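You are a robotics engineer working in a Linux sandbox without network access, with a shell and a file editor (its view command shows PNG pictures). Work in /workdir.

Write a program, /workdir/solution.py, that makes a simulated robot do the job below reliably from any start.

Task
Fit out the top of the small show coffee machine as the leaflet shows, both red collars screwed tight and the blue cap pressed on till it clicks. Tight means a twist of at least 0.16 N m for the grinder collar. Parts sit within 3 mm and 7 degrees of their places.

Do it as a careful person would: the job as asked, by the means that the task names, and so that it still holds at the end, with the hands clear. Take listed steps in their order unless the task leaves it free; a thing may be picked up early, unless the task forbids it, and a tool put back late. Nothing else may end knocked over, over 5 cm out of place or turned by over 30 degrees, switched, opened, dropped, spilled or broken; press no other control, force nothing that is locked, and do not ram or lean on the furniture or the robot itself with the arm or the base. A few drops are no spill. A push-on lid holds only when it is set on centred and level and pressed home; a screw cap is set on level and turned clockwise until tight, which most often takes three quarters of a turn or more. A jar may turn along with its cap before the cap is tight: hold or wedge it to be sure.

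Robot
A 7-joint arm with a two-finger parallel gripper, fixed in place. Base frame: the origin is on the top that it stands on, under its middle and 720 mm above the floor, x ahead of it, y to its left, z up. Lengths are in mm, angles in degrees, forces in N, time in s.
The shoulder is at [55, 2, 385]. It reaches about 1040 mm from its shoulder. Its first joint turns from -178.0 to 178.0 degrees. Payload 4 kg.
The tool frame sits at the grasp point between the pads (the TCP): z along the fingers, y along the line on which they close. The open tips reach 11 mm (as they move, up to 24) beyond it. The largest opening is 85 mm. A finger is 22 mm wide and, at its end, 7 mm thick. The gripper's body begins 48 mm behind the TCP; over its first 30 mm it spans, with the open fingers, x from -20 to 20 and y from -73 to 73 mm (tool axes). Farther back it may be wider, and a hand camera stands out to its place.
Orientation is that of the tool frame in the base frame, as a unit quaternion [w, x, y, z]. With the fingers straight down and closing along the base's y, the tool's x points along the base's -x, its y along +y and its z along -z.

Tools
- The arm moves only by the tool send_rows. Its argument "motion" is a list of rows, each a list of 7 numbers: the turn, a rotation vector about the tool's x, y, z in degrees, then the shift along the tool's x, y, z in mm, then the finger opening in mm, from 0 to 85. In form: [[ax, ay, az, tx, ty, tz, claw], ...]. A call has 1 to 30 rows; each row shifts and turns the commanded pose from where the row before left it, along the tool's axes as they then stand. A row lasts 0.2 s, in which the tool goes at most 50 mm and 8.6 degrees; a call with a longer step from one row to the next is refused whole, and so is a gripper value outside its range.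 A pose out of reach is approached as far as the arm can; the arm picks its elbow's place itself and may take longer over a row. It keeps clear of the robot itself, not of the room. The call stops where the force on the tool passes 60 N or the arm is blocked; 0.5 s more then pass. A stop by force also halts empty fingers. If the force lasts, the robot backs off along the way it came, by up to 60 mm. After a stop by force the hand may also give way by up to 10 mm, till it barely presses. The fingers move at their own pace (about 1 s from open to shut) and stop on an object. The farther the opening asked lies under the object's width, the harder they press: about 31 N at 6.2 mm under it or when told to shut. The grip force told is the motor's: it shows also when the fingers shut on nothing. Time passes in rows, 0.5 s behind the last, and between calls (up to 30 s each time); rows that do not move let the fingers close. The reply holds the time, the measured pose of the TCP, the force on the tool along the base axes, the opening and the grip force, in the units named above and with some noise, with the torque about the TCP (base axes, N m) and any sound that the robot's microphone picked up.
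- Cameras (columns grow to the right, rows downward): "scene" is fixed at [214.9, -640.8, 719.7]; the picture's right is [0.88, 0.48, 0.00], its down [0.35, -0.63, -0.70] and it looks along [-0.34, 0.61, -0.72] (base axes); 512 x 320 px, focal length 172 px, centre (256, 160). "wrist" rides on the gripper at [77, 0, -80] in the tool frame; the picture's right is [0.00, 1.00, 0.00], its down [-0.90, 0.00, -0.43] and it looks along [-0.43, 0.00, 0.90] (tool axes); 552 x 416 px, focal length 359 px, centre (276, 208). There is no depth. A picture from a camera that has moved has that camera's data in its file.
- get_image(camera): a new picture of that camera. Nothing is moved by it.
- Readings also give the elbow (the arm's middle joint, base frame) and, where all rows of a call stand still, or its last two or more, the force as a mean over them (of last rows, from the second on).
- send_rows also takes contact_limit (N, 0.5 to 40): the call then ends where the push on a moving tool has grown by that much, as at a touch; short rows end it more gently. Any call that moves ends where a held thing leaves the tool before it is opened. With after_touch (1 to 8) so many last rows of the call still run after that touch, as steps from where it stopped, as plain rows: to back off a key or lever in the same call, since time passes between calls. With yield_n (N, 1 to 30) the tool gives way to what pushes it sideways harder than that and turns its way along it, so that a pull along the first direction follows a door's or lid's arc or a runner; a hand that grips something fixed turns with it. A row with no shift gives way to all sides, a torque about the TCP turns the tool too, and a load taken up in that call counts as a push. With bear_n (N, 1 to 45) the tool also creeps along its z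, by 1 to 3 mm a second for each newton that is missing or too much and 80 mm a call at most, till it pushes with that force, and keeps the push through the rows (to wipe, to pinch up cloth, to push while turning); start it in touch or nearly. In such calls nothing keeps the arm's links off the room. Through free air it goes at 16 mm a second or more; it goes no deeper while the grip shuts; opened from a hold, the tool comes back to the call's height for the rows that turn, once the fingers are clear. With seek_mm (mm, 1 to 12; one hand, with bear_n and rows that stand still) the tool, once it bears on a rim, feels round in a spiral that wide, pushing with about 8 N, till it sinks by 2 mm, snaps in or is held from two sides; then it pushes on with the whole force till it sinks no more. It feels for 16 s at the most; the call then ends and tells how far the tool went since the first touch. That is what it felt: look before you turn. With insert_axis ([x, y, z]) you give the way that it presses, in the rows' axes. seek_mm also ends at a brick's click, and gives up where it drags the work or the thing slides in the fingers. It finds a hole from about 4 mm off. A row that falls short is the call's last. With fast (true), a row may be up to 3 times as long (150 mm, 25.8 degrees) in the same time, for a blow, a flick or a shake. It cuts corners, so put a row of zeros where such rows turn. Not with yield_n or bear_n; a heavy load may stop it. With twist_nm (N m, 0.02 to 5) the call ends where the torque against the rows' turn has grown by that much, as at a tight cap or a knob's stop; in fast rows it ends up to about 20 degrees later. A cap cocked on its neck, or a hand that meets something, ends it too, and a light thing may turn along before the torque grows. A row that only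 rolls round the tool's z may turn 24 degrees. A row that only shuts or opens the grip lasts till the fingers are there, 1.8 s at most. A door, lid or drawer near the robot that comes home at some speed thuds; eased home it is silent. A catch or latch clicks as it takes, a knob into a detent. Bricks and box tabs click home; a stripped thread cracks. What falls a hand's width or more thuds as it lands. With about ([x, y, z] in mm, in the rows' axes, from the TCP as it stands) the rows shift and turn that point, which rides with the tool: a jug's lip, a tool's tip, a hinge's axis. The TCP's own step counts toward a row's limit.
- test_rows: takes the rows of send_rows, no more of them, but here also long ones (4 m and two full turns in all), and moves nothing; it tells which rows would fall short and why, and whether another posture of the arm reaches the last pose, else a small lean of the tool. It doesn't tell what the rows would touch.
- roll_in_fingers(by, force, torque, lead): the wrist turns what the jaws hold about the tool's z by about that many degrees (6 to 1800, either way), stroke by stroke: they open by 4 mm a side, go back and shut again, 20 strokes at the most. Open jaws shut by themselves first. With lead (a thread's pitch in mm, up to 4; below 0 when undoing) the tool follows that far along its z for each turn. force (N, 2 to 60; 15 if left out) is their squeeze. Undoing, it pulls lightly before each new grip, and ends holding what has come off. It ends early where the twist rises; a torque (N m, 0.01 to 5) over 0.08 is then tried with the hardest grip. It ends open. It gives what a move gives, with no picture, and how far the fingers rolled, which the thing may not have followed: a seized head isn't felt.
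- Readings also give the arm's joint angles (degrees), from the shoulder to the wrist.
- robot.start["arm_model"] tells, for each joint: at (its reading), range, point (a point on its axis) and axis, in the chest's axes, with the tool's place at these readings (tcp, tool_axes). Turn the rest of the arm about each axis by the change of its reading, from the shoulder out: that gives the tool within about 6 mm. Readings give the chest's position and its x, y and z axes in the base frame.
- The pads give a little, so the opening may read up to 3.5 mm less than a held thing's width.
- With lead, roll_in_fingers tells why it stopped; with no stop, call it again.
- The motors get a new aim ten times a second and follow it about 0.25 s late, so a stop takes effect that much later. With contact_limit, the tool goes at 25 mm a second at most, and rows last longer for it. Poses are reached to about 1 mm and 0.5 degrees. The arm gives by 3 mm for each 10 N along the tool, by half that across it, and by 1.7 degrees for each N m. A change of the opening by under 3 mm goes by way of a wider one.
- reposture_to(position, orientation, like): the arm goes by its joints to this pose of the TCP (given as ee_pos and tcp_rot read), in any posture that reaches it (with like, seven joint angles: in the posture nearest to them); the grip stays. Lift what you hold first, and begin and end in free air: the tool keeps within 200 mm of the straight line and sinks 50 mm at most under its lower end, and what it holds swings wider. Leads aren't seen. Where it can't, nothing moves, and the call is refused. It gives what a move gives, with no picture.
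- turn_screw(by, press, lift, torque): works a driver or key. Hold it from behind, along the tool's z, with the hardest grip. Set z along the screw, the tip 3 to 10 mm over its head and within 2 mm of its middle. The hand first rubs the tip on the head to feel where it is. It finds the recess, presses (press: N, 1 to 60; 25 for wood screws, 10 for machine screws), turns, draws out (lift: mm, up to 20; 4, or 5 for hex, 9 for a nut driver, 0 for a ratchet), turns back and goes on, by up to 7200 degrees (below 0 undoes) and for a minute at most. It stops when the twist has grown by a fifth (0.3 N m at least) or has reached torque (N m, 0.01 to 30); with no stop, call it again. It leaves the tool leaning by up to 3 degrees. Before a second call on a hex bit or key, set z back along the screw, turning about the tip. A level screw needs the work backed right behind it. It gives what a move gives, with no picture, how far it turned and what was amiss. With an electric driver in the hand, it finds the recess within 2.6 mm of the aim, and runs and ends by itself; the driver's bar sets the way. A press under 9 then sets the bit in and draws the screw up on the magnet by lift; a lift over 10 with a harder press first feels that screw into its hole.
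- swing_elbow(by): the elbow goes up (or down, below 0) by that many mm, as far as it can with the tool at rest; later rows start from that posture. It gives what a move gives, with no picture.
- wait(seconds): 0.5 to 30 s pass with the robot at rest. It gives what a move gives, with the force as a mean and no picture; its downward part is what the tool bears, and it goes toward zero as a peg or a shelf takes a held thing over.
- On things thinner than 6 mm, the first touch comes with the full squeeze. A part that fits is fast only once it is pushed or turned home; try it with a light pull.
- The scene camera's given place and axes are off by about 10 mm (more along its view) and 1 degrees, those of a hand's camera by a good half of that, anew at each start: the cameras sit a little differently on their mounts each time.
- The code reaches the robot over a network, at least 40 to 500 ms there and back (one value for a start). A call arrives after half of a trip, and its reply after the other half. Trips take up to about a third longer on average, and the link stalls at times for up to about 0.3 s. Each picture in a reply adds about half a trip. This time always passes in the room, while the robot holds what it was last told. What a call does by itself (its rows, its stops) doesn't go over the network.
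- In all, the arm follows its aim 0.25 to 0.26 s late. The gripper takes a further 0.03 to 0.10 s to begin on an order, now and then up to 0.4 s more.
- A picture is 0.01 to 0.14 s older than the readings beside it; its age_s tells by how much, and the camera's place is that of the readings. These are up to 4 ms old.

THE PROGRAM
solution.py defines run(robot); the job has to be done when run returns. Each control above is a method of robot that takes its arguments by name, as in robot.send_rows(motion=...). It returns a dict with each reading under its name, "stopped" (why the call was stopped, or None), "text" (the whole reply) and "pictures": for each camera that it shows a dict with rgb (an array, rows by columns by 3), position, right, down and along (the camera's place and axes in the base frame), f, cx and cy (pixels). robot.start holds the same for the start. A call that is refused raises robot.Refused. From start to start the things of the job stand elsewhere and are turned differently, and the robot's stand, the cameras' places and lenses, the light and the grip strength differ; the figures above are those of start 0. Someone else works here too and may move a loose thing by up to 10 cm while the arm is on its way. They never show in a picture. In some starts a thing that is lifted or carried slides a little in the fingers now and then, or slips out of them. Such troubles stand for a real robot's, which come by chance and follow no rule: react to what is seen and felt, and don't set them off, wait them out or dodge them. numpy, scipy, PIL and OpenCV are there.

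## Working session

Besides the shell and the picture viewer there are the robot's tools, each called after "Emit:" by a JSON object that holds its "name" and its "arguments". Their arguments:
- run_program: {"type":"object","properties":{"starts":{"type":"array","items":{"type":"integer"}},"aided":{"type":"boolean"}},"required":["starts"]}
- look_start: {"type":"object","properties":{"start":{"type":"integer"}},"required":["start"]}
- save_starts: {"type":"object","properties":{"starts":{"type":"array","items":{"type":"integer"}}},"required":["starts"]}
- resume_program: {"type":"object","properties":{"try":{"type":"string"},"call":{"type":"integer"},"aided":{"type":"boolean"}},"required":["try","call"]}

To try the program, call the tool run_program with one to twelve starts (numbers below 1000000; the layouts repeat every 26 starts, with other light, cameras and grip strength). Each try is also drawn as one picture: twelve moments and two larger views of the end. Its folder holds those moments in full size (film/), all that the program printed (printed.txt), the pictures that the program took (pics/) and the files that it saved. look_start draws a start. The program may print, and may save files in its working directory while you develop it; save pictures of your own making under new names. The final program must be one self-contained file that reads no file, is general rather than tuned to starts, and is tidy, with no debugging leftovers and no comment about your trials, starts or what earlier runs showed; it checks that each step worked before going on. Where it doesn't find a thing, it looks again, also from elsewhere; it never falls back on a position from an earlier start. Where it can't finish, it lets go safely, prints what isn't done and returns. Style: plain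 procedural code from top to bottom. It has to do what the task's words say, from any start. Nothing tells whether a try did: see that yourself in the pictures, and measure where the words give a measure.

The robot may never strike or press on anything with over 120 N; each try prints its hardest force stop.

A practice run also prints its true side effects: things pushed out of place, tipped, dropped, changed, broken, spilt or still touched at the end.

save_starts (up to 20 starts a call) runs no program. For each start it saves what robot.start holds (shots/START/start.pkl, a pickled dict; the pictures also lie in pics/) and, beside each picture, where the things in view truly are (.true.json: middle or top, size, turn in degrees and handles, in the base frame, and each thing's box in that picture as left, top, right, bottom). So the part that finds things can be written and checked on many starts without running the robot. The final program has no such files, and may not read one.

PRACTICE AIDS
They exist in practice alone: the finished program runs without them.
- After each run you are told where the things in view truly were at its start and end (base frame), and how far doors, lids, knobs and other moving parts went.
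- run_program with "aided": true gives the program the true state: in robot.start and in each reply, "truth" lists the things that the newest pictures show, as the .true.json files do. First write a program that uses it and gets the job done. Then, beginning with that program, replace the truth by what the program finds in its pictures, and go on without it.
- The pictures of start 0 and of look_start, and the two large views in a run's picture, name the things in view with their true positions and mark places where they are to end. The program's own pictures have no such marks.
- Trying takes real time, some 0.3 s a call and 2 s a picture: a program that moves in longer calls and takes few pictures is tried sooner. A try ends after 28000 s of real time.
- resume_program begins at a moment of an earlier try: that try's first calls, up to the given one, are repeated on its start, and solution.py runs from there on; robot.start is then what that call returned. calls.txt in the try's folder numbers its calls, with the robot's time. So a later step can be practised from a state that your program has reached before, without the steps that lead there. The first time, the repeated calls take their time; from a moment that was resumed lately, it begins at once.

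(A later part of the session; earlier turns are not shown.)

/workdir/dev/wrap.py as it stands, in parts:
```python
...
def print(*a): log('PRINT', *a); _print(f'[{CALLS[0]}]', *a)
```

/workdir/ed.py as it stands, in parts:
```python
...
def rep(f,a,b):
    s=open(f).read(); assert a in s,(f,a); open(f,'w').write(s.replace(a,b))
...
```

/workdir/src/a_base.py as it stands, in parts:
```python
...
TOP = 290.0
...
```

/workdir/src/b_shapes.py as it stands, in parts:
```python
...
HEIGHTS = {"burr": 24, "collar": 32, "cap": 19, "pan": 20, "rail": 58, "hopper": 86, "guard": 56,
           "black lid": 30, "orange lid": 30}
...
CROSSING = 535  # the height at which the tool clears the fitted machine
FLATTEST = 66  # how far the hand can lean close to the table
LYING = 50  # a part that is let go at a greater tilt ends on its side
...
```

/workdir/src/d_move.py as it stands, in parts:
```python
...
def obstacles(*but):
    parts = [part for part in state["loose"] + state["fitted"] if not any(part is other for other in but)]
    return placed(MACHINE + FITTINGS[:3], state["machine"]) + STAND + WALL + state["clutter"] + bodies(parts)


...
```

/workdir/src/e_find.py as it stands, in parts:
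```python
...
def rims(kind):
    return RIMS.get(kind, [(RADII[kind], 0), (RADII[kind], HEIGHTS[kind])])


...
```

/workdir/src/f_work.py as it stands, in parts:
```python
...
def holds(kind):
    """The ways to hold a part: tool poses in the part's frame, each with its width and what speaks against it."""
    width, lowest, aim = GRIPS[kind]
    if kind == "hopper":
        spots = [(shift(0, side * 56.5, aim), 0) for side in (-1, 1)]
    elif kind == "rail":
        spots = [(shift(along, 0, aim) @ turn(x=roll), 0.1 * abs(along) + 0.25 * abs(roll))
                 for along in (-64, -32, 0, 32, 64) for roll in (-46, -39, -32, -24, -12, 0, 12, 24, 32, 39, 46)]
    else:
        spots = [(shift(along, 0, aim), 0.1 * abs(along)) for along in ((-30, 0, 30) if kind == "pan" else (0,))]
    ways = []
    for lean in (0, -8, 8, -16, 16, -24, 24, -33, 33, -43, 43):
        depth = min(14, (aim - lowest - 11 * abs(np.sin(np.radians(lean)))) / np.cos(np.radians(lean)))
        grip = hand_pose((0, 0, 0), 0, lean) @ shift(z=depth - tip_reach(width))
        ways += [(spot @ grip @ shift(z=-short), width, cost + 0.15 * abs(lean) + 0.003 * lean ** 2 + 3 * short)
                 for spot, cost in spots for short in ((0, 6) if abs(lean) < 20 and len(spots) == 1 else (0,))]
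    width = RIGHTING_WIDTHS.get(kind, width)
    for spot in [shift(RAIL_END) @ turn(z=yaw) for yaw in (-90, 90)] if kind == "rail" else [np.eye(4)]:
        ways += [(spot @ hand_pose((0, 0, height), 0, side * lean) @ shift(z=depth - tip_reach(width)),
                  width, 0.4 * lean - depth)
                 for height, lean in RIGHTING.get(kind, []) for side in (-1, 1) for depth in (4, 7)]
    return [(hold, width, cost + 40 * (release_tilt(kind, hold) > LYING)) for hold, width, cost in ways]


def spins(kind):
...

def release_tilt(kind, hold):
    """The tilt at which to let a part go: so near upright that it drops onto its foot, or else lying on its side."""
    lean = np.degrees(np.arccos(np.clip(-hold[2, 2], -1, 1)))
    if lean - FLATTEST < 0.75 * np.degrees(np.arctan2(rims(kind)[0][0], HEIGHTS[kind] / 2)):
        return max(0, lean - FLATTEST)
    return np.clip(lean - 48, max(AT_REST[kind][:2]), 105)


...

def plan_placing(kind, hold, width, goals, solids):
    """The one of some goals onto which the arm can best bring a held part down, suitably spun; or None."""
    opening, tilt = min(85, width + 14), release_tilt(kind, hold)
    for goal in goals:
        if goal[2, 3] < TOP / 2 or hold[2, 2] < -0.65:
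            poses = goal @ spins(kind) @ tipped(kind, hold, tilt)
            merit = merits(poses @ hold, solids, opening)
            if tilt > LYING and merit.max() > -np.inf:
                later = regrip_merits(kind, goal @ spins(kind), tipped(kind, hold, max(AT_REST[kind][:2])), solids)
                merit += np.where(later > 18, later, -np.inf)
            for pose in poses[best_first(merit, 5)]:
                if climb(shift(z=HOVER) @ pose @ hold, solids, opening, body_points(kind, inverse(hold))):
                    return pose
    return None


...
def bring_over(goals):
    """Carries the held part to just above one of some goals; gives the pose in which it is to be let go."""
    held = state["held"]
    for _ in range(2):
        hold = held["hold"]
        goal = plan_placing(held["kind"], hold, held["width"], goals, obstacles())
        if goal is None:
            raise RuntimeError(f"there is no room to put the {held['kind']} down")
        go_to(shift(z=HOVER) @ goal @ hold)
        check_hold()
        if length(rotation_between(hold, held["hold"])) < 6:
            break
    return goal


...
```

```bash
cd /workdir && cat src/d_move.py && cat t_c.py ed.py mk.sh dev/w1.py
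```

```text
# ---------------------------------------------------------------- the arm and what it must keep clear of

def postures(poses):
    """Joint angles, elbow and wrist for each tool pose with the elbow up, and whether it is reached."""
    poses = np.asarray(poses)
    wrist = poses[:, :3, 3] - HAND * poses[:, :3, 2]
    span = wrist - SHOULDER
    out = np.sqrt(np.maximum(length(span[:, :2]) ** 2 - WRIST_OFFSET ** 2, 1))
    reach = np.clip(np.hypot(out, span[:, 2]), 150, UPPER_ARM + FOREARM - 1)
    pan = np.arctan2(span[:, 1], span[:, 0]) + np.arctan2(WRIST_OFFSET, out)
    bend = np.arccos((reach ** 2 - UPPER_ARM ** 2 - FOREARM ** 2) / (2 * UPPER_ARM * FOREARM))
    dip = np.arctan2(out, span[:, 2]) - np.arctan2(FOREARM * np.sin(bend), UPPER_ARM + FOREARM * np.cos(bend))
    elbow = SHOULDER + Rotation.from_euler("ZY", np.c_[pan, dip]).apply([0, -18, UPPER_ARM])
    rest = Rotation.from_euler("ZY", np.c_[pan, dip + bend]).inv().as_matrix() @ poses[:, :3, :3]
    side = np.where((rest[:, 0, 2] < 0) & (np.abs(rest[:, 1, 2]) < 0.07), -1, 1)
    roll = np.where(np.abs(rest[:, 1, 2]) < 0.07, 0, np.arctan2(rest[:, 1, 2], rest[:, 0, 2]))
    twist = np.arctan2(rest[:, 1, 0] - rest[:, 0, 1], -rest[:, 0, 0] - rest[:, 1, 1])
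    joints = np.degrees(np.c_[pan, dip, 0 * pan, bend, -roll, side * np.arccos(np.clip(rest[:, 2, 2], -1, 1)),
                              twist + roll])
    reached = (np.abs(joints) < JOINT_LIMITS).all(1) & (joints[:, 3] > 20) & (out > 110)
    return joints, elbow, wrist, reached


def obstacles(*but):
    parts = [part for part in state["loose"] + state["fitted"] if not any(part is other for other in but)]
    return placed(MACHINE + FITTINGS[:3], state["machine"]) + STAND + WALL + state["clutter"] + bodies(parts)


def gaps(solids, poses, points):
    """For each tool pose, the least distance from some points that ride on the tool to the solids."""
    cloud = points @ poses[:, :3, :3].transpose(0, 2, 1) + poses[:, None, :3, 3]
    middles, spread = cloud.mean(1), length(points - points.mean(0)).max()
    least = np.full(len(poses), 40.0)
    for solid in solids:
        near = distance([solid], middles) < spread + least
        if near.any():
            least[near] = np.minimum(least[near], distance([solid], cloud[near]).min(1))
    return least


def clearances(poses, solids, opening):
    """For each tool pose, the room left round the fingers and round the rest of the arm."""
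    poses = np.asarray(poses)
    _, elbow, wrist, reached = postures(poses)
    share = np.linspace(0, 1, 12)[:, None, None]
    upper_arm = distance(solids, SHOULDER + (0.15 + 0.85 * share) * (elbow - SHOULDER)).min(0) - 80
    forearm = distance(solids, elbow + share * (wrist - elbow)).min(0) - 62
    links = finger_solids(opening)
    tips = np.vstack([skin(solid, 7) for solid in links[:4]])
    knuckles = np.vstack([skin(solid, 16) for solid in links[4:]])
    hand = np.vstack([skin(solid, 20) for solid in HAND_SOLIDS])
    fingers, rest = np.full((2, len(poses)), -99.0)
    reached &= gaps(TABLE_TOP, poses, tips) > 1
    fingers[reached] = gaps(solids, poses[reached], tips)
    rest[reached] = np.minimum(gaps(solids + TABLE_TOP, poses[reached], knuckles) - 1,
                               gaps(solids + TABLE_TOP, poses[reached], hand) - 5)
    return fingers, np.minimum(rest, np.minimum(upper_arm, forearm))


def room(poses, solids, opening, load=None):
    """For each tool pose, the least room left round the arm and round a load, given as points in the tool frame."""
    least = np.minimum(*clearances(poses, solids, opening))
    return least if load is None else np.minimum(least, gaps(solids + TABLE_TOP, np.asarray(poses), load))


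def polar(pose):
    """A tool pose as the wrist's bearing, distance and height, and the hand's two tilts and twist."""
    wrist = pose[:3, 3] - HAND * pose[:3, 2]
    hand = turn(z=-bearing(wrist)) @ pose @ turn(x=180)
    axis = np.cross([0, 0, 1], hand[:3, 2])
    tilt = axis * np.degrees(np.arctan2(length(axis), hand[2, 2])) / (length(axis) + 1e-12)
    twist = rotation_between(turn(*tilt), hand)[2]
    return np.array([bearing(wrist), length((wrist - SHOULDER)[:2]), wrist[2], *tilt[:2], twist])


def from_polar(values):
    pan, out, height, tilt_x, tilt_y, twist = values
    wrist = shift(*SHOULDER[:2]) @ turn(z=pan) @ shift(out, 0, height)
    return wrist @ turn(tilt_x, tilt_y) @ turn(z=twist) @ turn(x=180) @ shift(z=HAND)


def swing(*poses):
    """Closely spaced poses that swing round the robot from each pose to the next; the first is left out."""
    path = []
    for start, end in zip(map(polar, poses), map(polar, poses[1:])):
        change = np.abs(end - start)
        tilt = length(change[3:5])
        way = np.radians(change[0]) * (max(start[1], end[1]) + 100) + length(change[1:3]) + np.radians(tilt) * HAND
        count = int(max(way / 35, (change[0] + tilt + change[5]) / 7)) + 1
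        path += [from_polar(values) for values in np.linspace(start, end, count + 1)[1:]]
    return path


def climb(pose, *scene):
    """A clear way from pose up to where the upright hand can cross the machine, or None."""
    path = [pose]
    for _ in range(25):
        here = polar(path[-1])
        summit = from_polar([min(here[0], 55), np.clip(here[1], 300, 480), CROSSING + HAND, 0, 0, here[5]])
        rest = swing(path[-1], summit)
        if room(rest, *scene).min() > 20:
            return path + rest
        upright = -here[3:5] / max(length(here[3:5]), 6)
        steps = np.array([(np.degrees(side / here[1]), out, up, *upright * straighten, 0) for side in (0, -15, 15)
                          for out in (0, -20, 20) for up in (30, 8) for straighten in (0, 3, 6)])
        poses = [from_polar(here + step) for step in steps]
        left = room(poses, *scene)
        best = np.argmax(np.minimum(left, 25) + np.abs(steps) @ [-0.1, -0.02, 0.2, 0.1, 0.1, 0])
        if left[best] < 2:
            return None
        path += swing(path[-1], poses[best])
    return None


def setting():
    """What the arm must keep clear of, how wide its fingers are and the points of what they hold."""
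    held = state["held"]
    load = body_points(held["kind"], inverse(held["hold"])) if held else None
    return obstacles(), max(state["claw"], state["reply"]["width"]), load


def route(goal):
    """A clear way from where the tool is to goal, no higher than it needs to be; or None."""
    scene = setting()
    margin = np.clip(room([state["tool"], goal], *scene).min() - 3, 1, 20)
    if room(swing(state["tool"], goal), *scene).min() > margin:
        return swing(state["tool"], goal)
    up, down = climb(state["tool"], *scene), climb(goal, *scene)
    for height in (250, 350, 440, 1000) if up and down else ():
        ascent, descent = ([way[0]] + [pose for pose in way[1:] if pose[2, 3] < height] for way in (up, down))
        across = swing(ascent[-1], descent[-1])
        if room(across, *scene).min() > (25 if height < CROSSING else 5):
            return ascent[1:] + across + descent[-2::-1]
    return None


# ---------------------------------------------------------------- moving

def note(reply):
    """Keeps a reply's readings, and notices when the held part has gone."""
    w, x, y, z = reply["tcp_rot"]
    state["tool"] = shift(*reply["ee_pos"])
    state["tool"][:3, :3] = Rotation.from_quat([x, y, z, w]).as_matrix()
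    state["aim"], state["reply"] = state["tool"], reply
    state["sounds"] += str(reply.get("heard", ""))
    held = state["held"]
    if held and ("left the tool" in str(reply["stopped"]) or reply["width"] < max(0.8, held["width"] - 6)):
        state.update(held=None, lost_at=state["tool"][:3, 3])
        raise RuntimeError(f"the {held['kind']} slipped out of the fingers")
    return reply


def send(rows, **options):
    """Sends rows, and keeps track of the commanded pose, which is steadier than the measured one."""
    start = aim = state["aim"]
    for row in rows:
        aim = aim @ shift(*row[3:]) @ turn(*row[:3])
    motion = [[float(value) for value in row] + [float(state["claw"])] for row in rows]
    reply = note(state["robot"].send_rows(motion=motion, **options))
    way, left = (aim - start)[:3, 3], (aim - state["tool"])[:3, 3]
    if reply["stopped"]:
        left = (left - way * (left @ way) / (way @ way + 1e-9)) * ("contact_limit" in options)
    if length(left) < 1.2:
        state["aim"] = shift(*0.7 * left) @ state["tool"]
    return reply


def set_fingers(opening):
    state["claw"] = opening
    return send([STILL])["width"]


def follow(poses, **options):
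    """Takes the tool through closely spaced poses; tells whether nothing stopped it."""
    while poses:
        poses = line(state["aim"], poses[0], 45, 8) + poses[1:]
        rows = [[*rotation_between(a, b), *(inverse(a) @ b)[:3, 3]] for a, b in zip([state["aim"]] + poses, poses[:30])]
        if send(rows, **options)["stopped"]:
            return False
        poses = poses[30:]
    return True


def move(pose, step=10.0, **options):
    return follow(line(state["aim"], pose, step, 7.0), **options)


def rise(height):
    move(shift(z=height) @ state["aim"])


def reposture(pose):
    """Goes to pose by the joints and ends with the elbow up."""
    x, y, z, w = Rotation.from_matrix(pose[:3, :3]).as_quat().tolist()
    try:
        reply = state["robot"].reposture_to(position=pose[:3, 3].tolist(), orientation=[w, x, y, z],
                                            like=postures([pose])[0][0].tolist())
    except state["robot"].Refused:
        return False
    return not note(reply)["stopped"]


def travel(path):
    """Follows a way, and puts the arm back into the posture it was planned for whenever the elbow strays."""
    for stretch in np.array_split(path, len(path) // 11 + 1):
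        arrived = follow(list(stretch))
        if not arrived and "robot's body" in state["reply"]["stopped"]:
            rest = stretch[length(stretch[:, :3, 3] - state["tool"][:3, 3]).argmin():]
            arrived = reposture(rest[0]) and follow(list(rest))
        if not arrived:
            raise RuntimeError(f"the arm was stopped on its way ({state['reply']['stopped']})")
        joints, elbow, _, _ = postures(stretch[-1:])
        reply = state["reply"]
        astray = length(elbow - reply["elbow"]) > 40 or np.abs(joints - reply["joint angles"]).max() > 30
        if astray and room(stretch[-1:], *setting())[0] > 15:
            reposture(stretch[-1])


def go_to(pose):
    path = route(pose)
    if not path:
        raise RuntimeError("no clear way was found")
    travel(path)


def take_view():
    picture = state["robot"].get_image(camera="wrist")["pictures"]["wrist"]
    return make_view(picture, state["tool"], state["reply"]["width"])


def look_at(place, far, aside=0, slant=0, earlier=()):
    """Adds to earlier views one of a place, from a new spot as near the asked viewpoint as gives a free sight."""
    place = np.asarray(place, float)
    choices = np.array([(swerve, lean, more) for swerve in range(-140, 141, 20)
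                        for lean in (45, 35, 25, 15, 5, -5, -15) for more in (0, 70, -70)])
    poses = np.array([viewpoint(place, far + more, bearing(place) + swerve, lean) for swerve, lean, more in choices])
    eyes = poses[:, :3, :3] @ CAMERA_PLACE + poses[:, :3, 3]
    share = np.linspace(0.1, 1, 20)[:, None]
    rays = place + share[..., None] * (eyes - place)
    free = distance(placed(MACHINE, state["machine"]) + STAND, rays) / (0.3 + share)
    merit = np.minimum(free.min(0), 60) - np.abs(choices - [aside, 25 - slant, 0]) @ [0.1, 0.2, 0.1]
    for view in earlier:
        merit += 0.3 * np.minimum(length(eyes - camera(view)[:3, 3]), 100)
    merit[~postures(poses)[3]] = -np.inf
    state["claw"], poses = 85, poses[np.argsort(-merit)[:90]]
    for pose in poses[room(poses, obstacles(), 85) > 15]:
        path = route(pose)
        if path:
            travel(path)
            return [*earlier, take_view()]
    return list(earlier)


def look_twice(place, far):
    return look_at(place, far, 35, 20, look_at(place, far, -35))
from t_a import *
import ov
G=ov.__dict__
r='046_start1050'; prep(r)
goals=[seat_pose(k,p) for k,n,p in STEPS]
state['fitted']=[dict(kind=STEPS[i][0],pose=goals[i]) for i in range(2)]
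state['loose']=[p for p in state['loose'] if p['kind']!='burr']
p=min((p for p in state['loose'] if p['kind']=='collar'),key=lambda p:p['pose'][1,3]); print(p['pose'][:3,3])
still_there(p,[uview(r,149)]); pl=plan_picking(p,[goals[2]],obstacles(p)); hold=pl[0]; print(hold[:3,2:].T.ravel(),pl[2][:3,2:].T.ravel()); forget(p)
print((uview(r,155)['tool']@shift(z=35))[:3,2:].T.ravel())
state['held']=dict(p,hold=hold,width=57.5)
v=uview(r,165,57.5); state['tool']=v['tool']; G['take_view']=lambda:v
P0=v['tool']@inverse(hold); check_hold(); h=state['held']['hold']; P=v['tool']@inverse(h)
print(judge('collar',P0,[v]),judge('collar',P,[v]),(P0-goals[2])[:3,3],(P-goals[2])[:3,3],h[:3,2:].T.ravel(),rotation_between(hold,h),release_tilt('collar',h))
S=free_spots(state['held']); print(len(S),[s[:2,3].round().tolist() for s in S])
if __name__=='__main__':
  ims=[]
  for X in(P0,P):
    im=np.uint8(255*(v['rgb']/255)**.6).copy()
    for q in pixels(v,carried(X,outline(SHAPES['collar'],carried(inverse(X),camera(v)[:3,3]),3)[0])): cv2.circle(im,tuple(np.int32(q)),1,(0,255,0),-1)
    ims.append(im)
  show(ims,'pics/a.png',2,1.3)
  for s in S:
    poses=s@spins('collar')@tipped('collar',h,release_tilt('collar',h)); f,re=clearances(poses@h,obstacles(),71.5); m=merits(poses@h,obstacles(),71.5)
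    print(s[:2,3],(m>-np.inf).sum(),postures(poses@h)[3].sum(),f.max(),re.max(),[bool(climb(shift(z=HOVER)@q@h,obstacles(),71.5,body_points('collar',inverse(h)))) for q in poses[best_first(m,5)]])
  tips=np.vstack([skin(solid,7) for solid in finger_solids(71.5)[:4]]); print('tips lowest',carried(h,tips)[:,2].min(),carried(hold,tips)[:,2].min())
def sub(f,a,b,new):
    s=open(f).read(); i=s.index(a); j=s.index(b,i) if b else len(s); open(f,'w').write(s[:i]+new+s[j:])
def rep(f,a,b):
    s=open(f).read(); assert a in s,(f,a); open(f,'w').write(s.replace(a,b))
A,B,C,D,E_,F=['/workdir/src/'+n+'.py' for n in('a_base','b_shapes','c_see','d_move','e_find','f_work')]
#!/bin/sh
cd /workdir; cat src/*.py dev/wrap.py "$@" > solution.py; python3 -m py_compile solution.py
_ch = check_hold
def check_hold():
    h = state['held']; P = state['tool'] @ inverse(h['hold']); _ch(); r = state['tool'] @ inverse(h['hold']); m = middle_of(h['kind'], r)
    t = [t for t in near_truth(m) if h['kind'].split()[-1] in t[0]]
    log('hold', h['kind'], 'w', h['width'], 'change', m - middle_of(h['kind'], P), 'tilt', np.degrees(np.arccos([r[2, 2]])), *(('err', m - t[0][1], 'true tilt', t[0][2]) if t else ()))
wrap('sits_right', lambda r, kind, goal, *a: log('SITS', kind, r[0], r[1] is not None and (middle_of(kind, r[1]) - middle_of(kind, goal), rotation_between(goal, r[1])), [(np.array(t[1]) - middle_of(kind, goal), t[2]) for t in near_truth(middle_of(kind, goal), 25) if kind.split()[-1] in t[0]]))
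wrap('set_down', lambda r, goal: log('set down', [(p['kind'], p['pose'][:2, 3], p['pose'][2, 2].round(2)) for p in state['loose'][-1:]]))
wrap('drag_out', lambda r, part: log('drag', r, [(p['kind'], p['pose'][:2, 3]) for p in [part] + state['loose'][-1:]]))
```

```bash
cd /workdir && cat src/e_find.py; cat t_p.py t_a.py
```

```text
# ---------------------------------------------------------------- finding the machine

def read_labels(view):
    """The middles of the words HOUSE and DECAF on the machine's top, or None."""
    eye = camera(view)
    middle = eye[:3, 3] + eye[:3, 2] * (LABELS[0, 2] - eye[2, 3]) / eye[2, 2]
    points = level_grid(middle, [0.75 * length(middle - eye[:3, 3])] * 2, 0.5)
    flat = from_above(view, view["rgb"], points)
    ink = cv2.morphologyEx(flat[..., 0], cv2.MORPH_TOPHAT, np.ones((25, 25)))
    bright = (ink > np.maximum(25, 0.3 * flat[..., 0])).astype(np.uint8)
    _, blobs, sizes, _ = cv2.connectedComponentsWithStats(cv2.dilate(bright, disc(11)))
    words = []
    for blob in np.flatnonzero((sizes[:, 4] > 2200) & (sizes[:, 4] < 5000)):
        inside = blobs == blob
        weights = np.clip(2 * ink[inside] / np.percentile(ink[inside], 95) - 0.5, 0, 1)
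        narrow, long = np.sqrt(np.linalg.eigvalsh(np.cov(points[inside][:, :2].T, aweights=weights)))
        red, _, blue = np.average(flat[inside], 0, weights)
        if 2.3 < narrow < 4.3 and 12.5 < long < 15.5:
            words.append((np.average(points[inside], 0, weights), blue / red))
    pairs = [(abs(length(white - orange) - length(LABELS[0] - LABELS[1])), white, orange)
             for white, white_tint in words for orange, orange_tint in words if orange_tint < 0.75 * white_tint]
    misfit, *pair = min(pairs, key=lambda entry: entry[0], default=[np.inf])
    return np.array(pair) if misfit < 12 else None


def machine_at(labels):
    across, drawn = labels[1] - labels[0], LABELS[1] - LABELS[0]
    yaw = np.degrees(np.arctan2(across[1], across[0]) - np.arctan2(drawn[1], drawn[0]))
    return shift(*labels.mean(0)) @ turn(z=yaw) @ shift(*-LABELS.mean(0))


def calibrate(views):
    """Finds the machine's pose together with how the camera sits on its mount."""
    readings = [(view, read_labels(view)) for view in views]
    marks = [(view, pixels(view, labels)) for view, labels in readings if labels is not None]
    if len(marks) < 4:
        return False
    mount, machine = state["mount_error"], state["machine"]

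    def label_misfit(x):
        state["mount_error"] = mount @ shift(*x[:3]) @ turn(*x[3:6])
        state["machine"] = machine @ shift(*x[6:8]) @ turn(z=x[8])
        return np.ravel([pixels(view, carried(state["machine"], LABELS)) - seen for view, seen in marks])

    change = least_squares(label_misfit, np.zeros(9), loss="soft_l1", f_scale=0.3).x
    label_misfit(change)
    traces = [trace_edges(view, FITTINGS, state["machine"], 1.2) for view in views]
    change = least_squares(lambda x: np.r_[np.tile(label_misfit(x), 50), edge_misfit(views, traces, state["machine"])],
                           change, loss="cauchy", f_scale=0.4).x
    return np.median(np.abs(label_misfit(change))) < 0.5


def find_machine():
    for x, y in ((300, 30), (300, 180), (300, -120), (420, 30), (300, 330), (360, -270)):
        labels = read_labels(take_view()) if reposture(viewpoint((x, y, TOP), 400, 0, 10)) else None
        if labels is not None:
            break
    else:
        raise RuntimeError("the coffee machine was not found")
    state["machine"] = machine_at(labels)
    views = [take_view()]
    for farther in (0, 40, 80):
        for back, far, heading, lean in ((0, 270, -110, 0), (0, 230, -70, 10), (50, 200, 0, -10),
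                                         (0, 190, 0, 8), (0, 230, 70, 5), (0, 270, 110, 0)):
            path = route(viewpoint(labels.mean(0) - [back, 0, 0], far + farther, heading, lean))
            if path:
                travel(path)
                views.append(take_view())
        calibrate(views)
        if calibrate(views):
            return
    raise RuntimeError("the machine's top could not be measured")


# ---------------------------------------------------------------- finding the parts

def middle_of(kind, pose):
    return carried(pose, [0, 0, HEIGHTS[kind] / 2])


def views_of(place, views):
    def shows(view):
        column, row = pixels(view, place)
        return -20 < column < view["rgb"].shape[1] + 20 and -20 < row < view["rgb"].shape[0] + 20
    return [view for view in views if shows(view)]


def edge_layer(views, cells):
    """The edges on which the views agree at the height of a level grid."""
    total, count = 0, 0.3
    for view in views:
        seen = from_above(view, open_pixels(view, cells[0, 0, 2]), cells)
        zoom = view["lens"][0, 0] / abs(camera(view)[2, 3] - cells[0, 0, 2])
        flat = from_above(view, cv2.GaussianBlur(view["rgb"], (0, 0), 0.7 * zoom), cells)
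        seen = cv2.erode(seen, np.ones((3, 3))).astype(np.float32)
        total, count = total + seen * edge_field(flat), count + seen
    return total / count


def rail_proposals(views, cells):
    """The likeliest poses of the rail, standing or lying: its black feet show as two dark spots."""
    total, count = 0, 0.1
    for view in views:
        seen = from_above(view, open_pixels(view, cells[0, 0, 2] + 8), cells + [0, 0, 8])
        shade = from_above(view, np.log(view["rgb"].max(2) + 10), cells + [0, 0, 8])
        total, count = total + seen * cv2.morphologyEx(shade, cv2.MORPH_BLACKHAT, disc(21)), count + seen
    dark = cv2.GaussianBlur(total / count, (0, 0), 4) - cv2.GaussianBlur(total / count, (0, 0), 9)
    spots = peaks_of(dark, cells, 15, 0.15)
    spots = spots[distance(solid_things(), spots + [0, 0, 8]) > 4]
    spots = spots[np.argsort(distance(state["clutter"], spots + [0, 0, 8]) < 4, kind="stable")]
    frames = [shift(*(a + b) / 2) @ turn(z=np.degrees(np.arctan2(*(a - b)[1::-1])))
              for index, a in enumerate(spots) for b in spots[:index] if abs(length(a - b) - 2 * RAIL_END) < 10]
    return [frame @ shift(z=height) @ turn(x=tilt) @ shift(z=-8)
            for frame in frames[:3] for tilt, height in ((0, 8), (101, 13.7), (-101, 13.7))]


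def peaks_of(score, cells, apart, least):
    peaks = (score == cv2.dilate(score, disc(apart))) & (score > least)
    return cells[peaks][np.argsort(-score[peaks])]


def proposals(kind, tilt, views, cells, layers):
    """The likeliest poses of a part that rests at a tilt anywhere on a grid; layers keeps the edge maps."""
    if kind == "rail":
        return rail_proposals(views, cells)
    (rows, columns), rests = cells.shape[:2], rest_poses(kind, [tilt])
    best, choice = np.zeros((rows, columns), np.float32), np.zeros((rows, columns), int)
    for index, rest in enumerate(rests):
        points, directions = outline(SHAPES[kind], carried(inverse(rest), [0, 0, 500]), max(4, RADII[kind] / 7))
        directions = (directions @ rest[:3, :3].T)[:, :2]
        sums, totals = np.zeros((2, rows, columns), np.float32), np.full((2, 1, 1), 0.01, np.float32)
        for (x, y, z), (dx, dy), group in zip(carried(rest, points), directions, crosswise(kind, directions)):
            level, row, column = 4 * round(z / 4), 70 + round(x / 2), 70 + round(y / 2)
            if level not in layers:
                layer = np.pad(edge_layer(views, cells + [0, 0, level]), 70)
                layers[level] = np.stack([layer.real, layer.imag])
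            window = layers[level][:, row:row + rows, column:column + columns]
            sums[group] += cv2.addWeighted(window[0], dx * dx - dy * dy, window[1], -2 * dx * dy, 0)
            totals[group] += dx * dx + dy * dy
        score = (sums / totals).min(0)
        choice[score > best] = index
        best = np.maximum(best, score)
    peaks = (best == cv2.dilate(best, np.ones((15, 15)))) & (best > 0.08)
    order = np.argsort(-best[peaks] * np.where(distance(state["clutter"], cells[peaks] + [0, 0, 20]) < 0, 0.4, 1))
    poses = [shift(*cell) @ rests[index] for cell, index in zip(cells[peaks][order[:60]], choice[peaks][order])]
    return [pose for pose in poses if has_room(kind, pose)][:8]


def rims(kind):
    return RIMS.get(kind, [(RADII[kind], 0), (RADII[kind], HEIGHTS[kind])])


def resting(kind, pose):
    """A turned part, shifted so that it touches a level surface with its middle over the origin."""
    half, upright = HEIGHTS[kind] / 2, pose[2, 2]
    height = max((half - z) * upright + radius * length(pose[2, :2]) for radius, z in rims(kind))
    return shift(z=height) @ pose @ shift(z=-half)


def rest_poses(kind, tilts):
    poses = []
    for tilt in tilts:
        step = 3 if kind in LONG_PARTS else 9 if tilt % 180 else 180
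        poses += [resting(kind, turn(z=yaw) @ turn(x=tilt)) for yaw in range(0, 360 if tilt % 180 else 180, step)]
    return poses


def body_points(kind, pose, step=12):
    return carried(pose, np.vstack([skin(solid, step) for solid in BODIES[kind]]))


def bodies(parts):
    return [solid for part in parts for solid in placed(BODIES[part["kind"]], part["pose"])]


def measured(kind, pose, views):
    """The part near pose as the views show it; its mark is over 1 where they bear it out."""
    views = views_of(middle_of(kind, pose), views)
    if not views:
        return {"kind": kind, "pose": pose, "mark": 0, "looks": 0}
    tilted = abs(pose[2, 2]) < 0.999 and kind != "rail"
    freedom = (5, 5, 2, 3, 3, 4) if tilted else (5, 5, 0, 0, 0, 4 * (kind in LONG_PARTS))
    level = np.c_[pose[:3, 0], np.cross([0, 0, 1], pose[:3, 0])]
    others = [shift(*side * level @ guess) @ pose for guess in SECOND_GUESSES.get(kind, []) for side in (-1, 1)]
    pose = best_fit(kind, [pose] + others, views, freedom, shift(*middle_of(kind, pose)))
    mark, looks, coloured = judge(kind, pose, views)
    return {"kind": kind, "pose": pose, "mark": coloured * mark / PASS_MARKS[kind], "looks": looks}


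def wrong_way_up(part, views):
    """Whether shading belies the pose of a collar or cap on end: only its open end is dark within the rim."""
    kind, upright = part["kind"], part["pose"][2, 2]
    if kind not in PROUD or abs(upright) < 0.98:
        return False
    top = middle_of(kind, part["pose"]) + [0, 0, HEIGHTS[kind] / 2 - 0.5]
    circles = [(shades(view, top, RADII[kind] - 7), shades(view, top, RADII[kind] - 2.5)) for view in views]
    ratios = [np.percentile(inner, 25) / np.median(rim) for inner, rim in circles if min(len(inner), len(rim)) > 30]
    return bool(ratios) and (np.median(ratios) < 0.77) == (upright > 0)


def in_pan(part):
    pans = bodies(other for other in state["loose"] + state["fitted"] if other["kind"] == "pan")
    return distance([dict(solid, high=40) for solid in pans], middle_of(part["kind"], part["pose"])) < 0


def missing(kind):
    known = state["loose"] + state["fitted"] + [state["held"]] * bool(state["held"])
    return sum(step[0] == kind for step in STEPS) - sum(part["kind"] == kind for part in known)


def search(views, cells, trusted):
    """Looks over a grid for missing parts that stand upright or are large; a trusted mark needs no closer look."""
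    layers = {}
    for kind in PASS_MARKS:
        for tilt in AT_REST[kind] if RADII[kind] > 50 else [0]:
            poses = proposals(kind, tilt, views, cells, layers) if missing(kind) else []
            for part in sorted((measured(kind, pose, views) for pose in poses), key=lambda part: -part["mark"]):
                if missing(kind) and part["mark"] > 1 and part["looks"] > 0.15 and has_room(kind, part["pose"]):
                    plain = part["looks"] > 1.5 and part["mark"] > trusted
                    state["loose"].append(dict(part, doubtful=not plain or in_pan(part) or wrong_way_up(part, views)))


def solid_things():
    necks = [dict(neck, inner=-np.inf) for neck in FITTINGS[:3]]
    return placed(MACHINE[:3] + necks, state["machine"]) + STAND + bodies(state["loose"] + state["fitted"])


def has_room(kind, pose):
    """Whether a part could be at pose without being inside something known."""
    apart = all(length(middle_of(kind, pose) - middle_of(other["kind"], other["pose"])) > 33
                for other in state["loose"] + state["fitted"] if other["kind"] not in LONG_PARTS)
    return apart and distance(solid_things(), body_points(kind, pose)).min() > -6


def disc(width):
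    return cv2.getStructuringElement(cv2.MORPH_ELLIPSE, (width, width))


def map_table(views):
    """Notes where the table is bare, and takes each large patterned thing on it for a tall obstacle."""
    cells = level_grid(*TABLE, 2.0)
    bare, busy, calm = np.zeros((3, *cells.shape[:2]), np.uint8)
    for view in views:
        seen = open_pixels(view, 0).copy()
        for part in state["loose"]:
            paint_hull(seen, view, body_points(part["kind"], part["pose"]), 0)
        seen = cv2.erode(seen, disc(9))
        light = (view["rgb"] > 0.6 * state["white"]).all(2)
        seen, light, sharp = (from_above(view, seen * mask, cells) for mask in (True, light, abs(view["edges"]) > 0.45))
        busy |= cv2.blur(100 * sharp, (25, 25)) > 30
        plain = 1 - cv2.morphologyEx(sharp | (1 - seen), cv2.MORPH_CLOSE, disc(25))
        calm |= plain
        bare |= plain & light
    bare[distance(bodies(state["loose"]), cells + [0, 0, 20]) < 40] = 1
    calm[distance(placed(MACHINE, state["machine"]) + STAND, cells + [0, 0, 80]) < 40] = 1
    _, areas, sizes, _ = cv2.connectedComponentsWithStats(bare)
    bare &= sizes[areas, 4] > 20000
    corners = cells[bare > 0] if bare.any() else cells.reshape(-1, 3)
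    state["table"] = box(*np.c_[corners.min(0), corners.max(0)][:2], (-1000, 1000))
    state["bare"] = cells[::10, ::10], 2 * cv2.distanceTransform(bare, cv2.DIST_L2, 5)[::10, ::10]
    clutter = cv2.morphologyEx(busy & (1 - calm) & (1 - bare), cv2.MORPH_OPEN, disc(33))
    _, patches, sizes, _ = cv2.connectedComponentsWithStats(cv2.morphologyEx(clutter, cv2.MORPH_CLOSE, disc(41)))
    state["clutter"] = []
    for patch in np.flatnonzero(sizes[:, 4] > 2200)[1:]:
        # The one very large thing is the leaflet's board, which leans toward the wall.
        lean = 30 * (sizes[patch, 4] > 14000)
        depth = 2 * cv2.distanceTransform(np.uint8(patches == patch), cv2.DIST_L2, 5)
        spots, radii = cells[depth > 16], depth[depth > 16]
        while len(spots):
            spot, radius = spots[radii.argmax()], radii.max()
            state["clutter"].append(tube(0, 240 + 3 * lean, radius + 4,
                                         frame=shift(*spot) @ shift(radius) @ turn(y=-lean) @ shift(-radius)))
            uncovered = length(spots - spot) + radii > radius + 14
            spots, radii = spots[uncovered], radii[uncovered]


def odd_places(views, cells):
    """The spots of a level grid that stand out most from their surroundings where nothing known accounts for it."""
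    height = cells[0, 0, 2]
    known = bodies(part for part in state["loose"] + state["fitted"] * bool(height) if part["kind"] != "pan")
    known += placed(FITTINGS[:3], state["machine"]) if height else state["clutter"]
    total, count = 0, 0.5
    for view in views:
        seen = cv2.erode(open_pixels(view, height), disc(5))
        for solid in known:
            paint_hull(seen, view, skin(dict(solid, outer=solid["outer"] + 10), 25), 0)
        seen = (from_above(view, np.float32(seen), cells) * (distance([state["table"]], cells) < -4))[..., None]
        tints = from_above(view, np.log(view["rgb"] + 10) @ np.float32([[0, -4, 4], [1, 0, -4], [0, 4, 0]]), cells)
        near, far = (cv2.GaussianBlur(np.dstack([tints * seen, seen + 1e-6]), (0, 0), width) for width in (3, 16))
        total, count = total + seen * (near / near[..., 3:] - far / far[..., 3:]), count + seen
    contrast = cv2.GaussianBlur(total / count, (0, 0), 6)
    xx, yy, xy = (cv2.Sobel(contrast, -1, *orders, scale=50) for orders in ((2, 0), (0, 2), (1, 1)))
    oddness = np.sqrt(np.maximum(xx * yy - xy * xy - 0.1 * (xx - yy) ** 2, 0).sum(2))
    return peaks_of(oddness, cells, 45, 0.25)


def likely_poses(kind, tilts, place, views):
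    """The poses of a part near a place on a level surface whose outlines fall best on the edges in some views."""
    if kind == "rail":
        return rail_proposals(views, level_grid(place, (260, 260), 2.0))
    offsets = level_grid(place, (42, 42), 2.5).reshape(-1, 1, 3)
    taken = distance(solid_things(), offsets[:, 0] + [0, 0, 13]) < 10
    fields = [np.dstack([view["edges"].real, view["edges"].imag]) * open_pixels(view, place[2] + 20)[..., None]
              for view in views]
    finds = []
    for rest in rest_poses(kind, tilts):
        score = -9.0 * taken
        for view, field in zip(views, fields):
            eye = carried(inverse(shift(*place) @ rest), camera(view)[:3, 3])
            points, directions = outline(SHAPES[kind], eye, max(5, RADII[kind] / 6))
            here, ahead = (pixels(view, place + carried(rest, points + step * directions)) for step in (0, 1))
            along = (ahead - here) / (length(ahead - here)[:, None] + 1e-9)
            edges = sample(field, pixels(view, offsets + carried(rest, points))) @ [1, 1j]
            agreement, groups = -(edges * (along @ [1, -1j]) ** 2).real, np.eye(2)[crosswise(kind, along)]
            score = score + (agreement @ groups / (groups.sum(0) + 1)).min(1)
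        finds.append((score.max(), shift(*offsets[score.argmax(), 0]) @ rest))
    return [pose for _, pose in sorted(finds, key=lambda find: -find[0])[:12]]


def forget(part):
    state["loose"] = [other for other in state["loose"] if other is not part]


def still_there(part, views):
    """Whether the last of some views shows a part; if so it is measured anew in all of them."""
    seen = measured(part["kind"], part["pose"], views)
    there = seen["mark"] > 0.75 and judge(part["kind"], seen["pose"], views[-1:])[0] > 0.7 * PASS_MARKS[part["kind"]]
    if there:
        part.update(seen)
    return there


def identify(place, views):
    """The missing part that some views show best near a place, in whatever way it may lie there; or None."""
    best, least = None, 0.9
    for tilts, doubt in ((AT_REST, 0), (ANY_TILT, 0.3)):
        for kind in filter(missing, PASS_MARKS) if views and least < 1.45 else ():
            for pose in likely_poses(kind, tilts[kind], place, views):
                part = measured(kind, pose, views)
                merit = part["mark"] - doubt - 0.4 * wrong_way_up(part, views)
                if merit > least and part["looks"] > 0.7 and has_room(kind, part["pose"]):
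                    best, least = part, merit
            # A small part's outline may also fit a detail of a large one.
            if least > 1.15 and RADII[best["kind"]] > 50:
                return best
    return best


def examine(place, expected=None):
    """Takes a close look at a place; tells whether a missing part is there."""
    views = look_twice(place + [0, 0, 20], 300)
    part = identify(place, views)
    if expected and not part and still_there(expected, views):
        part = dict(expected, doubtful=False)
    if part and in_pan(part):
        part = measured(part["kind"], shift(z=PAN_FLOOR) @ part["pose"], views)
    state["loose"] += [part] * bool(part)
    return bool(part)


def explore(views, cells, trusted=np.inf):
    """Searches a grid, and examines doubtful finds and odd spots."""
    for _ in range(2):
        search(views, cells, trusted)
        checks = []
        for part in [part for part in state["loose"] if part.get("doubtful")]:
            forget(part)
            checks.append(examine(np.r_[middle_of(part["kind"], part["pose"])[:2], cells[0, 0, 2]], part))
        if all(checks):
            break
    for place in odd_places(views, cells)[:6]:
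        if any(map(missing, PASS_MARKS)):
            examine(place)


def forget_absent(views):
    for part in state["loose"]:
        seen = measured(part["kind"], part["pose"], views)
        if seen["looks"] > 0.8 and seen["mark"] < 0.55:
            forget(part)


def look_over(middle, half):
    """Looks afresh at the loose parts on a level patch."""
    views = look_twice(middle, 220 + half)
    if views:
        forget_absent(views)
        explore(views, level_grid(middle, (half, half), 2.0))


def survey():
    """Finds the loose parts: beside and in front of the machine, and if need be close by it and on its top."""
    y = state["machine"][1, 3]
    spots = [(130, y + 270), (170, 620), (400, 600), (380, y + 270), (560, y + 110), (560, y - 110),
             (380, y - 270), (440, -500), (220, -500), (190, min(-230, y - 250))]
    views = [view for spot in spots for view in look_at((*spot, 0), 520)]
    if not views:
        raise RuntimeError("the table could not be looked at")
    coarse, cells = level_grid((330, 50, 0), (170, 600), 8.0), level_grid(*TABLE, 2.0)
    state["white"] = np.median(np.vstack([from_above(view, view["rgb"], coarse)[
        from_above(view, open_pixels(view, 0), coarse) > 0] for view in views]), 0)
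    forget_absent(views)
    map_table(views)
    search(views, cells, 1.15)
    map_table(views)
    explore(views, cells, 1.15)
    if any(map(missing, PASS_MARKS)):
        views += [view for nook in carried(state["machine"], NOOKS) for view in look_at(nook, 470)]
        explore(views, cells, 1.15)
    if any(map(missing, PASS_MARKS)):
        look_over(carried(state["machine"], [0, 0, TOP]), 150)
    map_table(views)


def find(kind):
    """The loose parts of a kind; looks where a part was lost, then all over, if one is missing."""
    place, top = state.pop("lost_at", None), carried(state["machine"], [0, 0, TOP])
    if place is not None and place[2] > TOP and length(place - top) < 280:
        look_over(top, 150)
    if place is not None and any(map(missing, PASS_MARKS)):
        look_over(place * [1, 1, 0], 260)
    if missing(kind):
        survey()
    parts = [part for part in state["loose"] if part["kind"] == kind]
    if not parts:
        state["loose"] = []
        raise RuntimeError(f"no loose {kind} was found")
    return parts
from up import *
import os
if not os.path.exists('piv_cases.pkl'):
    C=[]; n=0
    for f in sorted(glob.glob('runs/0[234]*/views.pkl')):
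        r=f.split('/')[1]; V=load(r); last=-99
        for v in V:
            if 'check_hold' in v['who'] and v['held'] and v['held']['kind'] not in('hopper','rail'):
                k=v['held']['kind']; hold=v['held']['hold'] if v['call']-last>12 else hold; last=v['call']
                P=v['tool']@inverse(hold); T=[t for t in v['truth'] or [] if k.split()[-1] in t['name'] and length(np.array(t['centre'])-middle_of(k,P))<50]
                full(v); n+=1; play=PLAY.get(k,USUAL_PLAY)
                a=best_fit(k,[shift(z=-s)@P for s in(0,4,8)],[v],play,v['tool']@shift(z=12)); m=judge(k,a,[v])[0]
                for key in('rgb','edges','masks'): v.pop(key)
                if m<.7: C.append((r,v,hold,T[0] if T else None,{k:state[k] for k in('mount_error','machine','white')}))
    print(n,'checks'); pickle.dump(C,open('piv_cases.pkl','wb'))
C=pickle.load(open('piv_cases.pkl','rb')); print(len(C))
def tryit(name,k,v,pose,T):
    pads=v['tool']@shift(z=12); out=[best_fit(k,[shift(z=-s)@pose for s in(0,4,8)],[v],PLAY.get(k,USUAL_PLAY),pads)]
    for fr in((4,1,5,4,8,2),(4,.3,5,.5,8,.5)):
        out.append(best_fit(k,[nudged(shift(z=-s)@pose,pads,t) for s in(0,7,14) for t in PIVOTED[0]],[v],fr,pads))
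    print(name,k,'lean',int(np.degrees(np.arccos(np.clip(-(inverse(pose)@v['tool'])[2,2],-1,1)))),'true',T and T['tilt'],*['| %.2f (%.2f) t%d x%d e%.1f'%(judge(k,X,[v])[0],trace_edges(v,SHAPES[k],X,1.2)[3].mean(),np.degrees(np.arccos(min(1,X[2,2]))),np.degrees(np.arcsin(X[:3,2]@pads[:3,1])),length(middle_of(k,X)-(T['centre'] if T else middle_of(k,pose)))) for X in out],flush=True)
if __name__=='__main__':
  r='046_start1050'; uload(r); v=uview(r,165,57.5); tryit(r,'collar',v,shift(1,0,58)@seat_pose('collar',STEPS[2][2]),None)
  for r,v,hold,T,S in C:
    state.update(S); full(v); tryit(f"{r[:3]}_{r[9:]} {v['call']}",v['held']['kind'],v,v['tool']@inverse(hold),T)
from up import *
def prep(r):
    views=uload(r); cells=level_grid(*TABLE,2.0)
    map_table(views); search(views,cells,1.15); map_table(views); search(views,cells,1.15)
    print(r,'missing',[k for k in PASS_MARKS if missing(k)])
    return views
if __name__=='__main__':
  prep('038_start1010')
  for r,cs in(('038_start1007',(274,279)),('038_start1007',(265,269)),('038_start1005',(236,240)),('038_start1005',(249,255))):
    prep(r); forget(next(p for p in state['loose'] if p['kind']=='cap'))
    V=[uview(r,c) for c in cs]
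    pan=next(p for p in state['loose'] if p['kind']=='pan')
    search(V,level_grid(pan['pose'][:3,3],(200,200),2.),np.inf)
    if missing('cap'): print('no cap'); continue
    p=state['loose'].pop(); print(cs,p['pose'][:3,3],p['mark'],'in pan',carried(inverse(pan['pose']),p['pose'][:3,3]))
    p=identify(p['pose'][:3,3],V)
    if not p: print('not identified'); continue
    print('  id',p['kind'],p['pose'][:3,3],p['pose'][2,2],p['mark'])
    for fr in((5,5,5,0,0,0),(5,5,5,3,3,0)):
        pose=best_fit('cap',[shift(z=h)@p['pose'] for h in(4,10)],V,fr,shift(*middle_of('cap',p['pose'])))
        print('  ref',pose[:3,3],np.degrees(np.arccos(min(1,pose[2,2]))),judge('cap',pose,V)[0]/.6)
```

```bash
cd /workdir && export OMP_NUM_THREADS=1 OPENBLAS_NUM_THREADS=1 && cat > e1.py <<'EOF'
from ed import *
rep(F,'''def release_tilt(kind, hold):''','''def release_tilt(kind, hold, flattest=FLATTEST[0]):''')
rep(F,'''    if lean - FLATTEST < 0.75 * np.degrees(np.arctan2(rims(kind)[0][0], HEIGHTS[kind] / 2)):
        return max(0, lean - FLATTEST)''','''    if lean - flattest < 0.75 * np.degrees(np.arctan2(rims(kind)[0][0], HEIGHTS[kind] / 2)):
        return max(0, lean - flattest)''')
rep(F,'''def plan_placing(kind, hold, width, goals, solids):''','''def plan_placing(kind, hold, width, goals, solids, flattest=FLATTEST[0]):''')
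rep(F,'''release_tilt(kind, hold)
    for goal in goals:
        if goal[2, 3] < TOP / 2 or hold[2, 2] < -0.65:''','''release_tilt(kind, hold, flattest)
    for goal in goals:
        if goal[2, 3] < TOP / 2 or (hold[2, 2] < -0.65 and not tilt):''')
rep(F,'''        goal = plan_placing(held["kind"], hold, held["width"], goals, obstacles())
        if goal is None:''','''        plans = (plan_placing(held["kind"], hold, held["width"], goals, obstacles(), lean) for lean in FLATTEST)
        goal = next((plan for plan in plans if plan is not None), None)
        if goal is None:''')
rep(B,'''FLATTEST = 66  # how far the hand can lean close to the table''','''FLATTEST = 66, 35  # how far the hand can lean close to the table, with its camera above and below''')
EOF
python3 e1.py; grep -n FLATTEST src/*.py; cat ov.py | head -20; time python3 - <<'EOF'
from t_c import *
for fl in FLATTEST:
    g=plan_placing('collar',h,57.5,S,obstacles(),fl); print(fl,release_tilt('collar',h,fl),g is not None and g.round(2))
EOF
```

```text
src/b_shapes.py:193:FLATTEST = 66, 35  # how far the hand can lean close to the table, with its camera above and below
src/f_work.py:48:def release_tilt(kind, hold, flattest=FLATTEST[0]):
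src/f_work.py:71:def plan_placing(kind, hold, width, goals, solids, flattest=FLATTEST[0]):
src/f_work.py:246:        plans = (plan_placing(held["kind"], hold, held["width"], goals, obstacles(), lean) for lean in FLATTEST)
import pickle,glob,sys,time
exec(''.join(open(f).read() for f in sorted(glob.glob('/workdir/src/*.py'))))
from data import *; from sheet import sheet
np.set_printoptions(precision=2,suppress=True,linewidth=200)
def true_pose(t): return shift(t['centre'][0],t['centre'][1],t['foot_top_z'][0])@turn(z=t['yaw'])
def overlay(v,pts,c,half,size=400,gamma=1):
    u=pixels(v,np.array(c,float)); h=half*v['lens'][0,0]/carried(inverse(camera(v)),c)[2]; sc=size/2/h
    im=cv2.warpAffine((255*(v['rgb']/255.)**gamma).astype('uint8'),np.array([[1/sc,0,u[0]-h],[0,1/sc,u[1]-h]]),(size,size),flags=cv2.INTER_CUBIC|cv2.WARP_INVERSE_MAP)
    for q in (pixels(v,pts)-u+h)*sc:
        if np.abs(q).max()<5000: cv2.circle(im,(int(round(q[0])),int(round(q[1]))),1,(0,255,0),-1)
    return im
state['white']=np.array([200.,195,185]); cv2.setNumThreads(1)
def load(run):
    d=pickle.load(open(f'/workdir/runs/{run}/views.pkl','rb')); state.update(d['state']); return d['views']
def full(v):
    if 'rgb' not in v:
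        v['rgb']=cv2.imdecode(v['png'],1).astype('f4'); v['edges']=edge_field(v['rgb']); v['masks']={}
    return v
def show(ims,out,cols=3,scale=1):
    ims=[cv2.resize(np.uint8(i),None,fx=scale,fy=scale,interpolation=cv2.INTER_AREA) for i in ims]; ims+=[0*ims[0]]*(-len(ims)%cols)
046_start1050 missing []
[412.25 -74.06   0.  ]
[-0.54 -0.   -0.84  6.59  0.   31.15] [  0.09   0.54  -0.84 411.42 -80.69  31.15]
[  0.09   0.53  -0.84 410.77 -79.44  30.04]
(np.float64(0.70472536354887), np.float64(0.5685063642580817), np.True_) (np.float64(0.8009401128481449), np.float64(0.7107597634397145), np.True_) [ 2.17  0.32 57.43] [25.25  7.04 54.89] [-0.89  0.17 -0.42  2.45 -4.93 37.6 ] [ 11.26 -31.16  -2.66] 0
12 [[260.0, -470.0], [460.0, -510.0], [400.0, -390.0], [220.0, 350.0], [280.0, -570.0], [240.0, 450.0], [140.0, 430.0], [220.0, 550.0], [380.0, -570.0], [380.0, -270.0], [80.0, 510.0], [340.0, 450.0]]
66 0 False
35 30.166774012480445 [[   0.22    0.98   -0.02  260.29]
 [  -0.84    0.2     0.5  -478.04]
 [   0.49   -0.1     0.86   14.57]
 [   0.      0.      0.      1.  ]]
real	0m22.474s
user	0m21.813s
sys	0m0.373s
```

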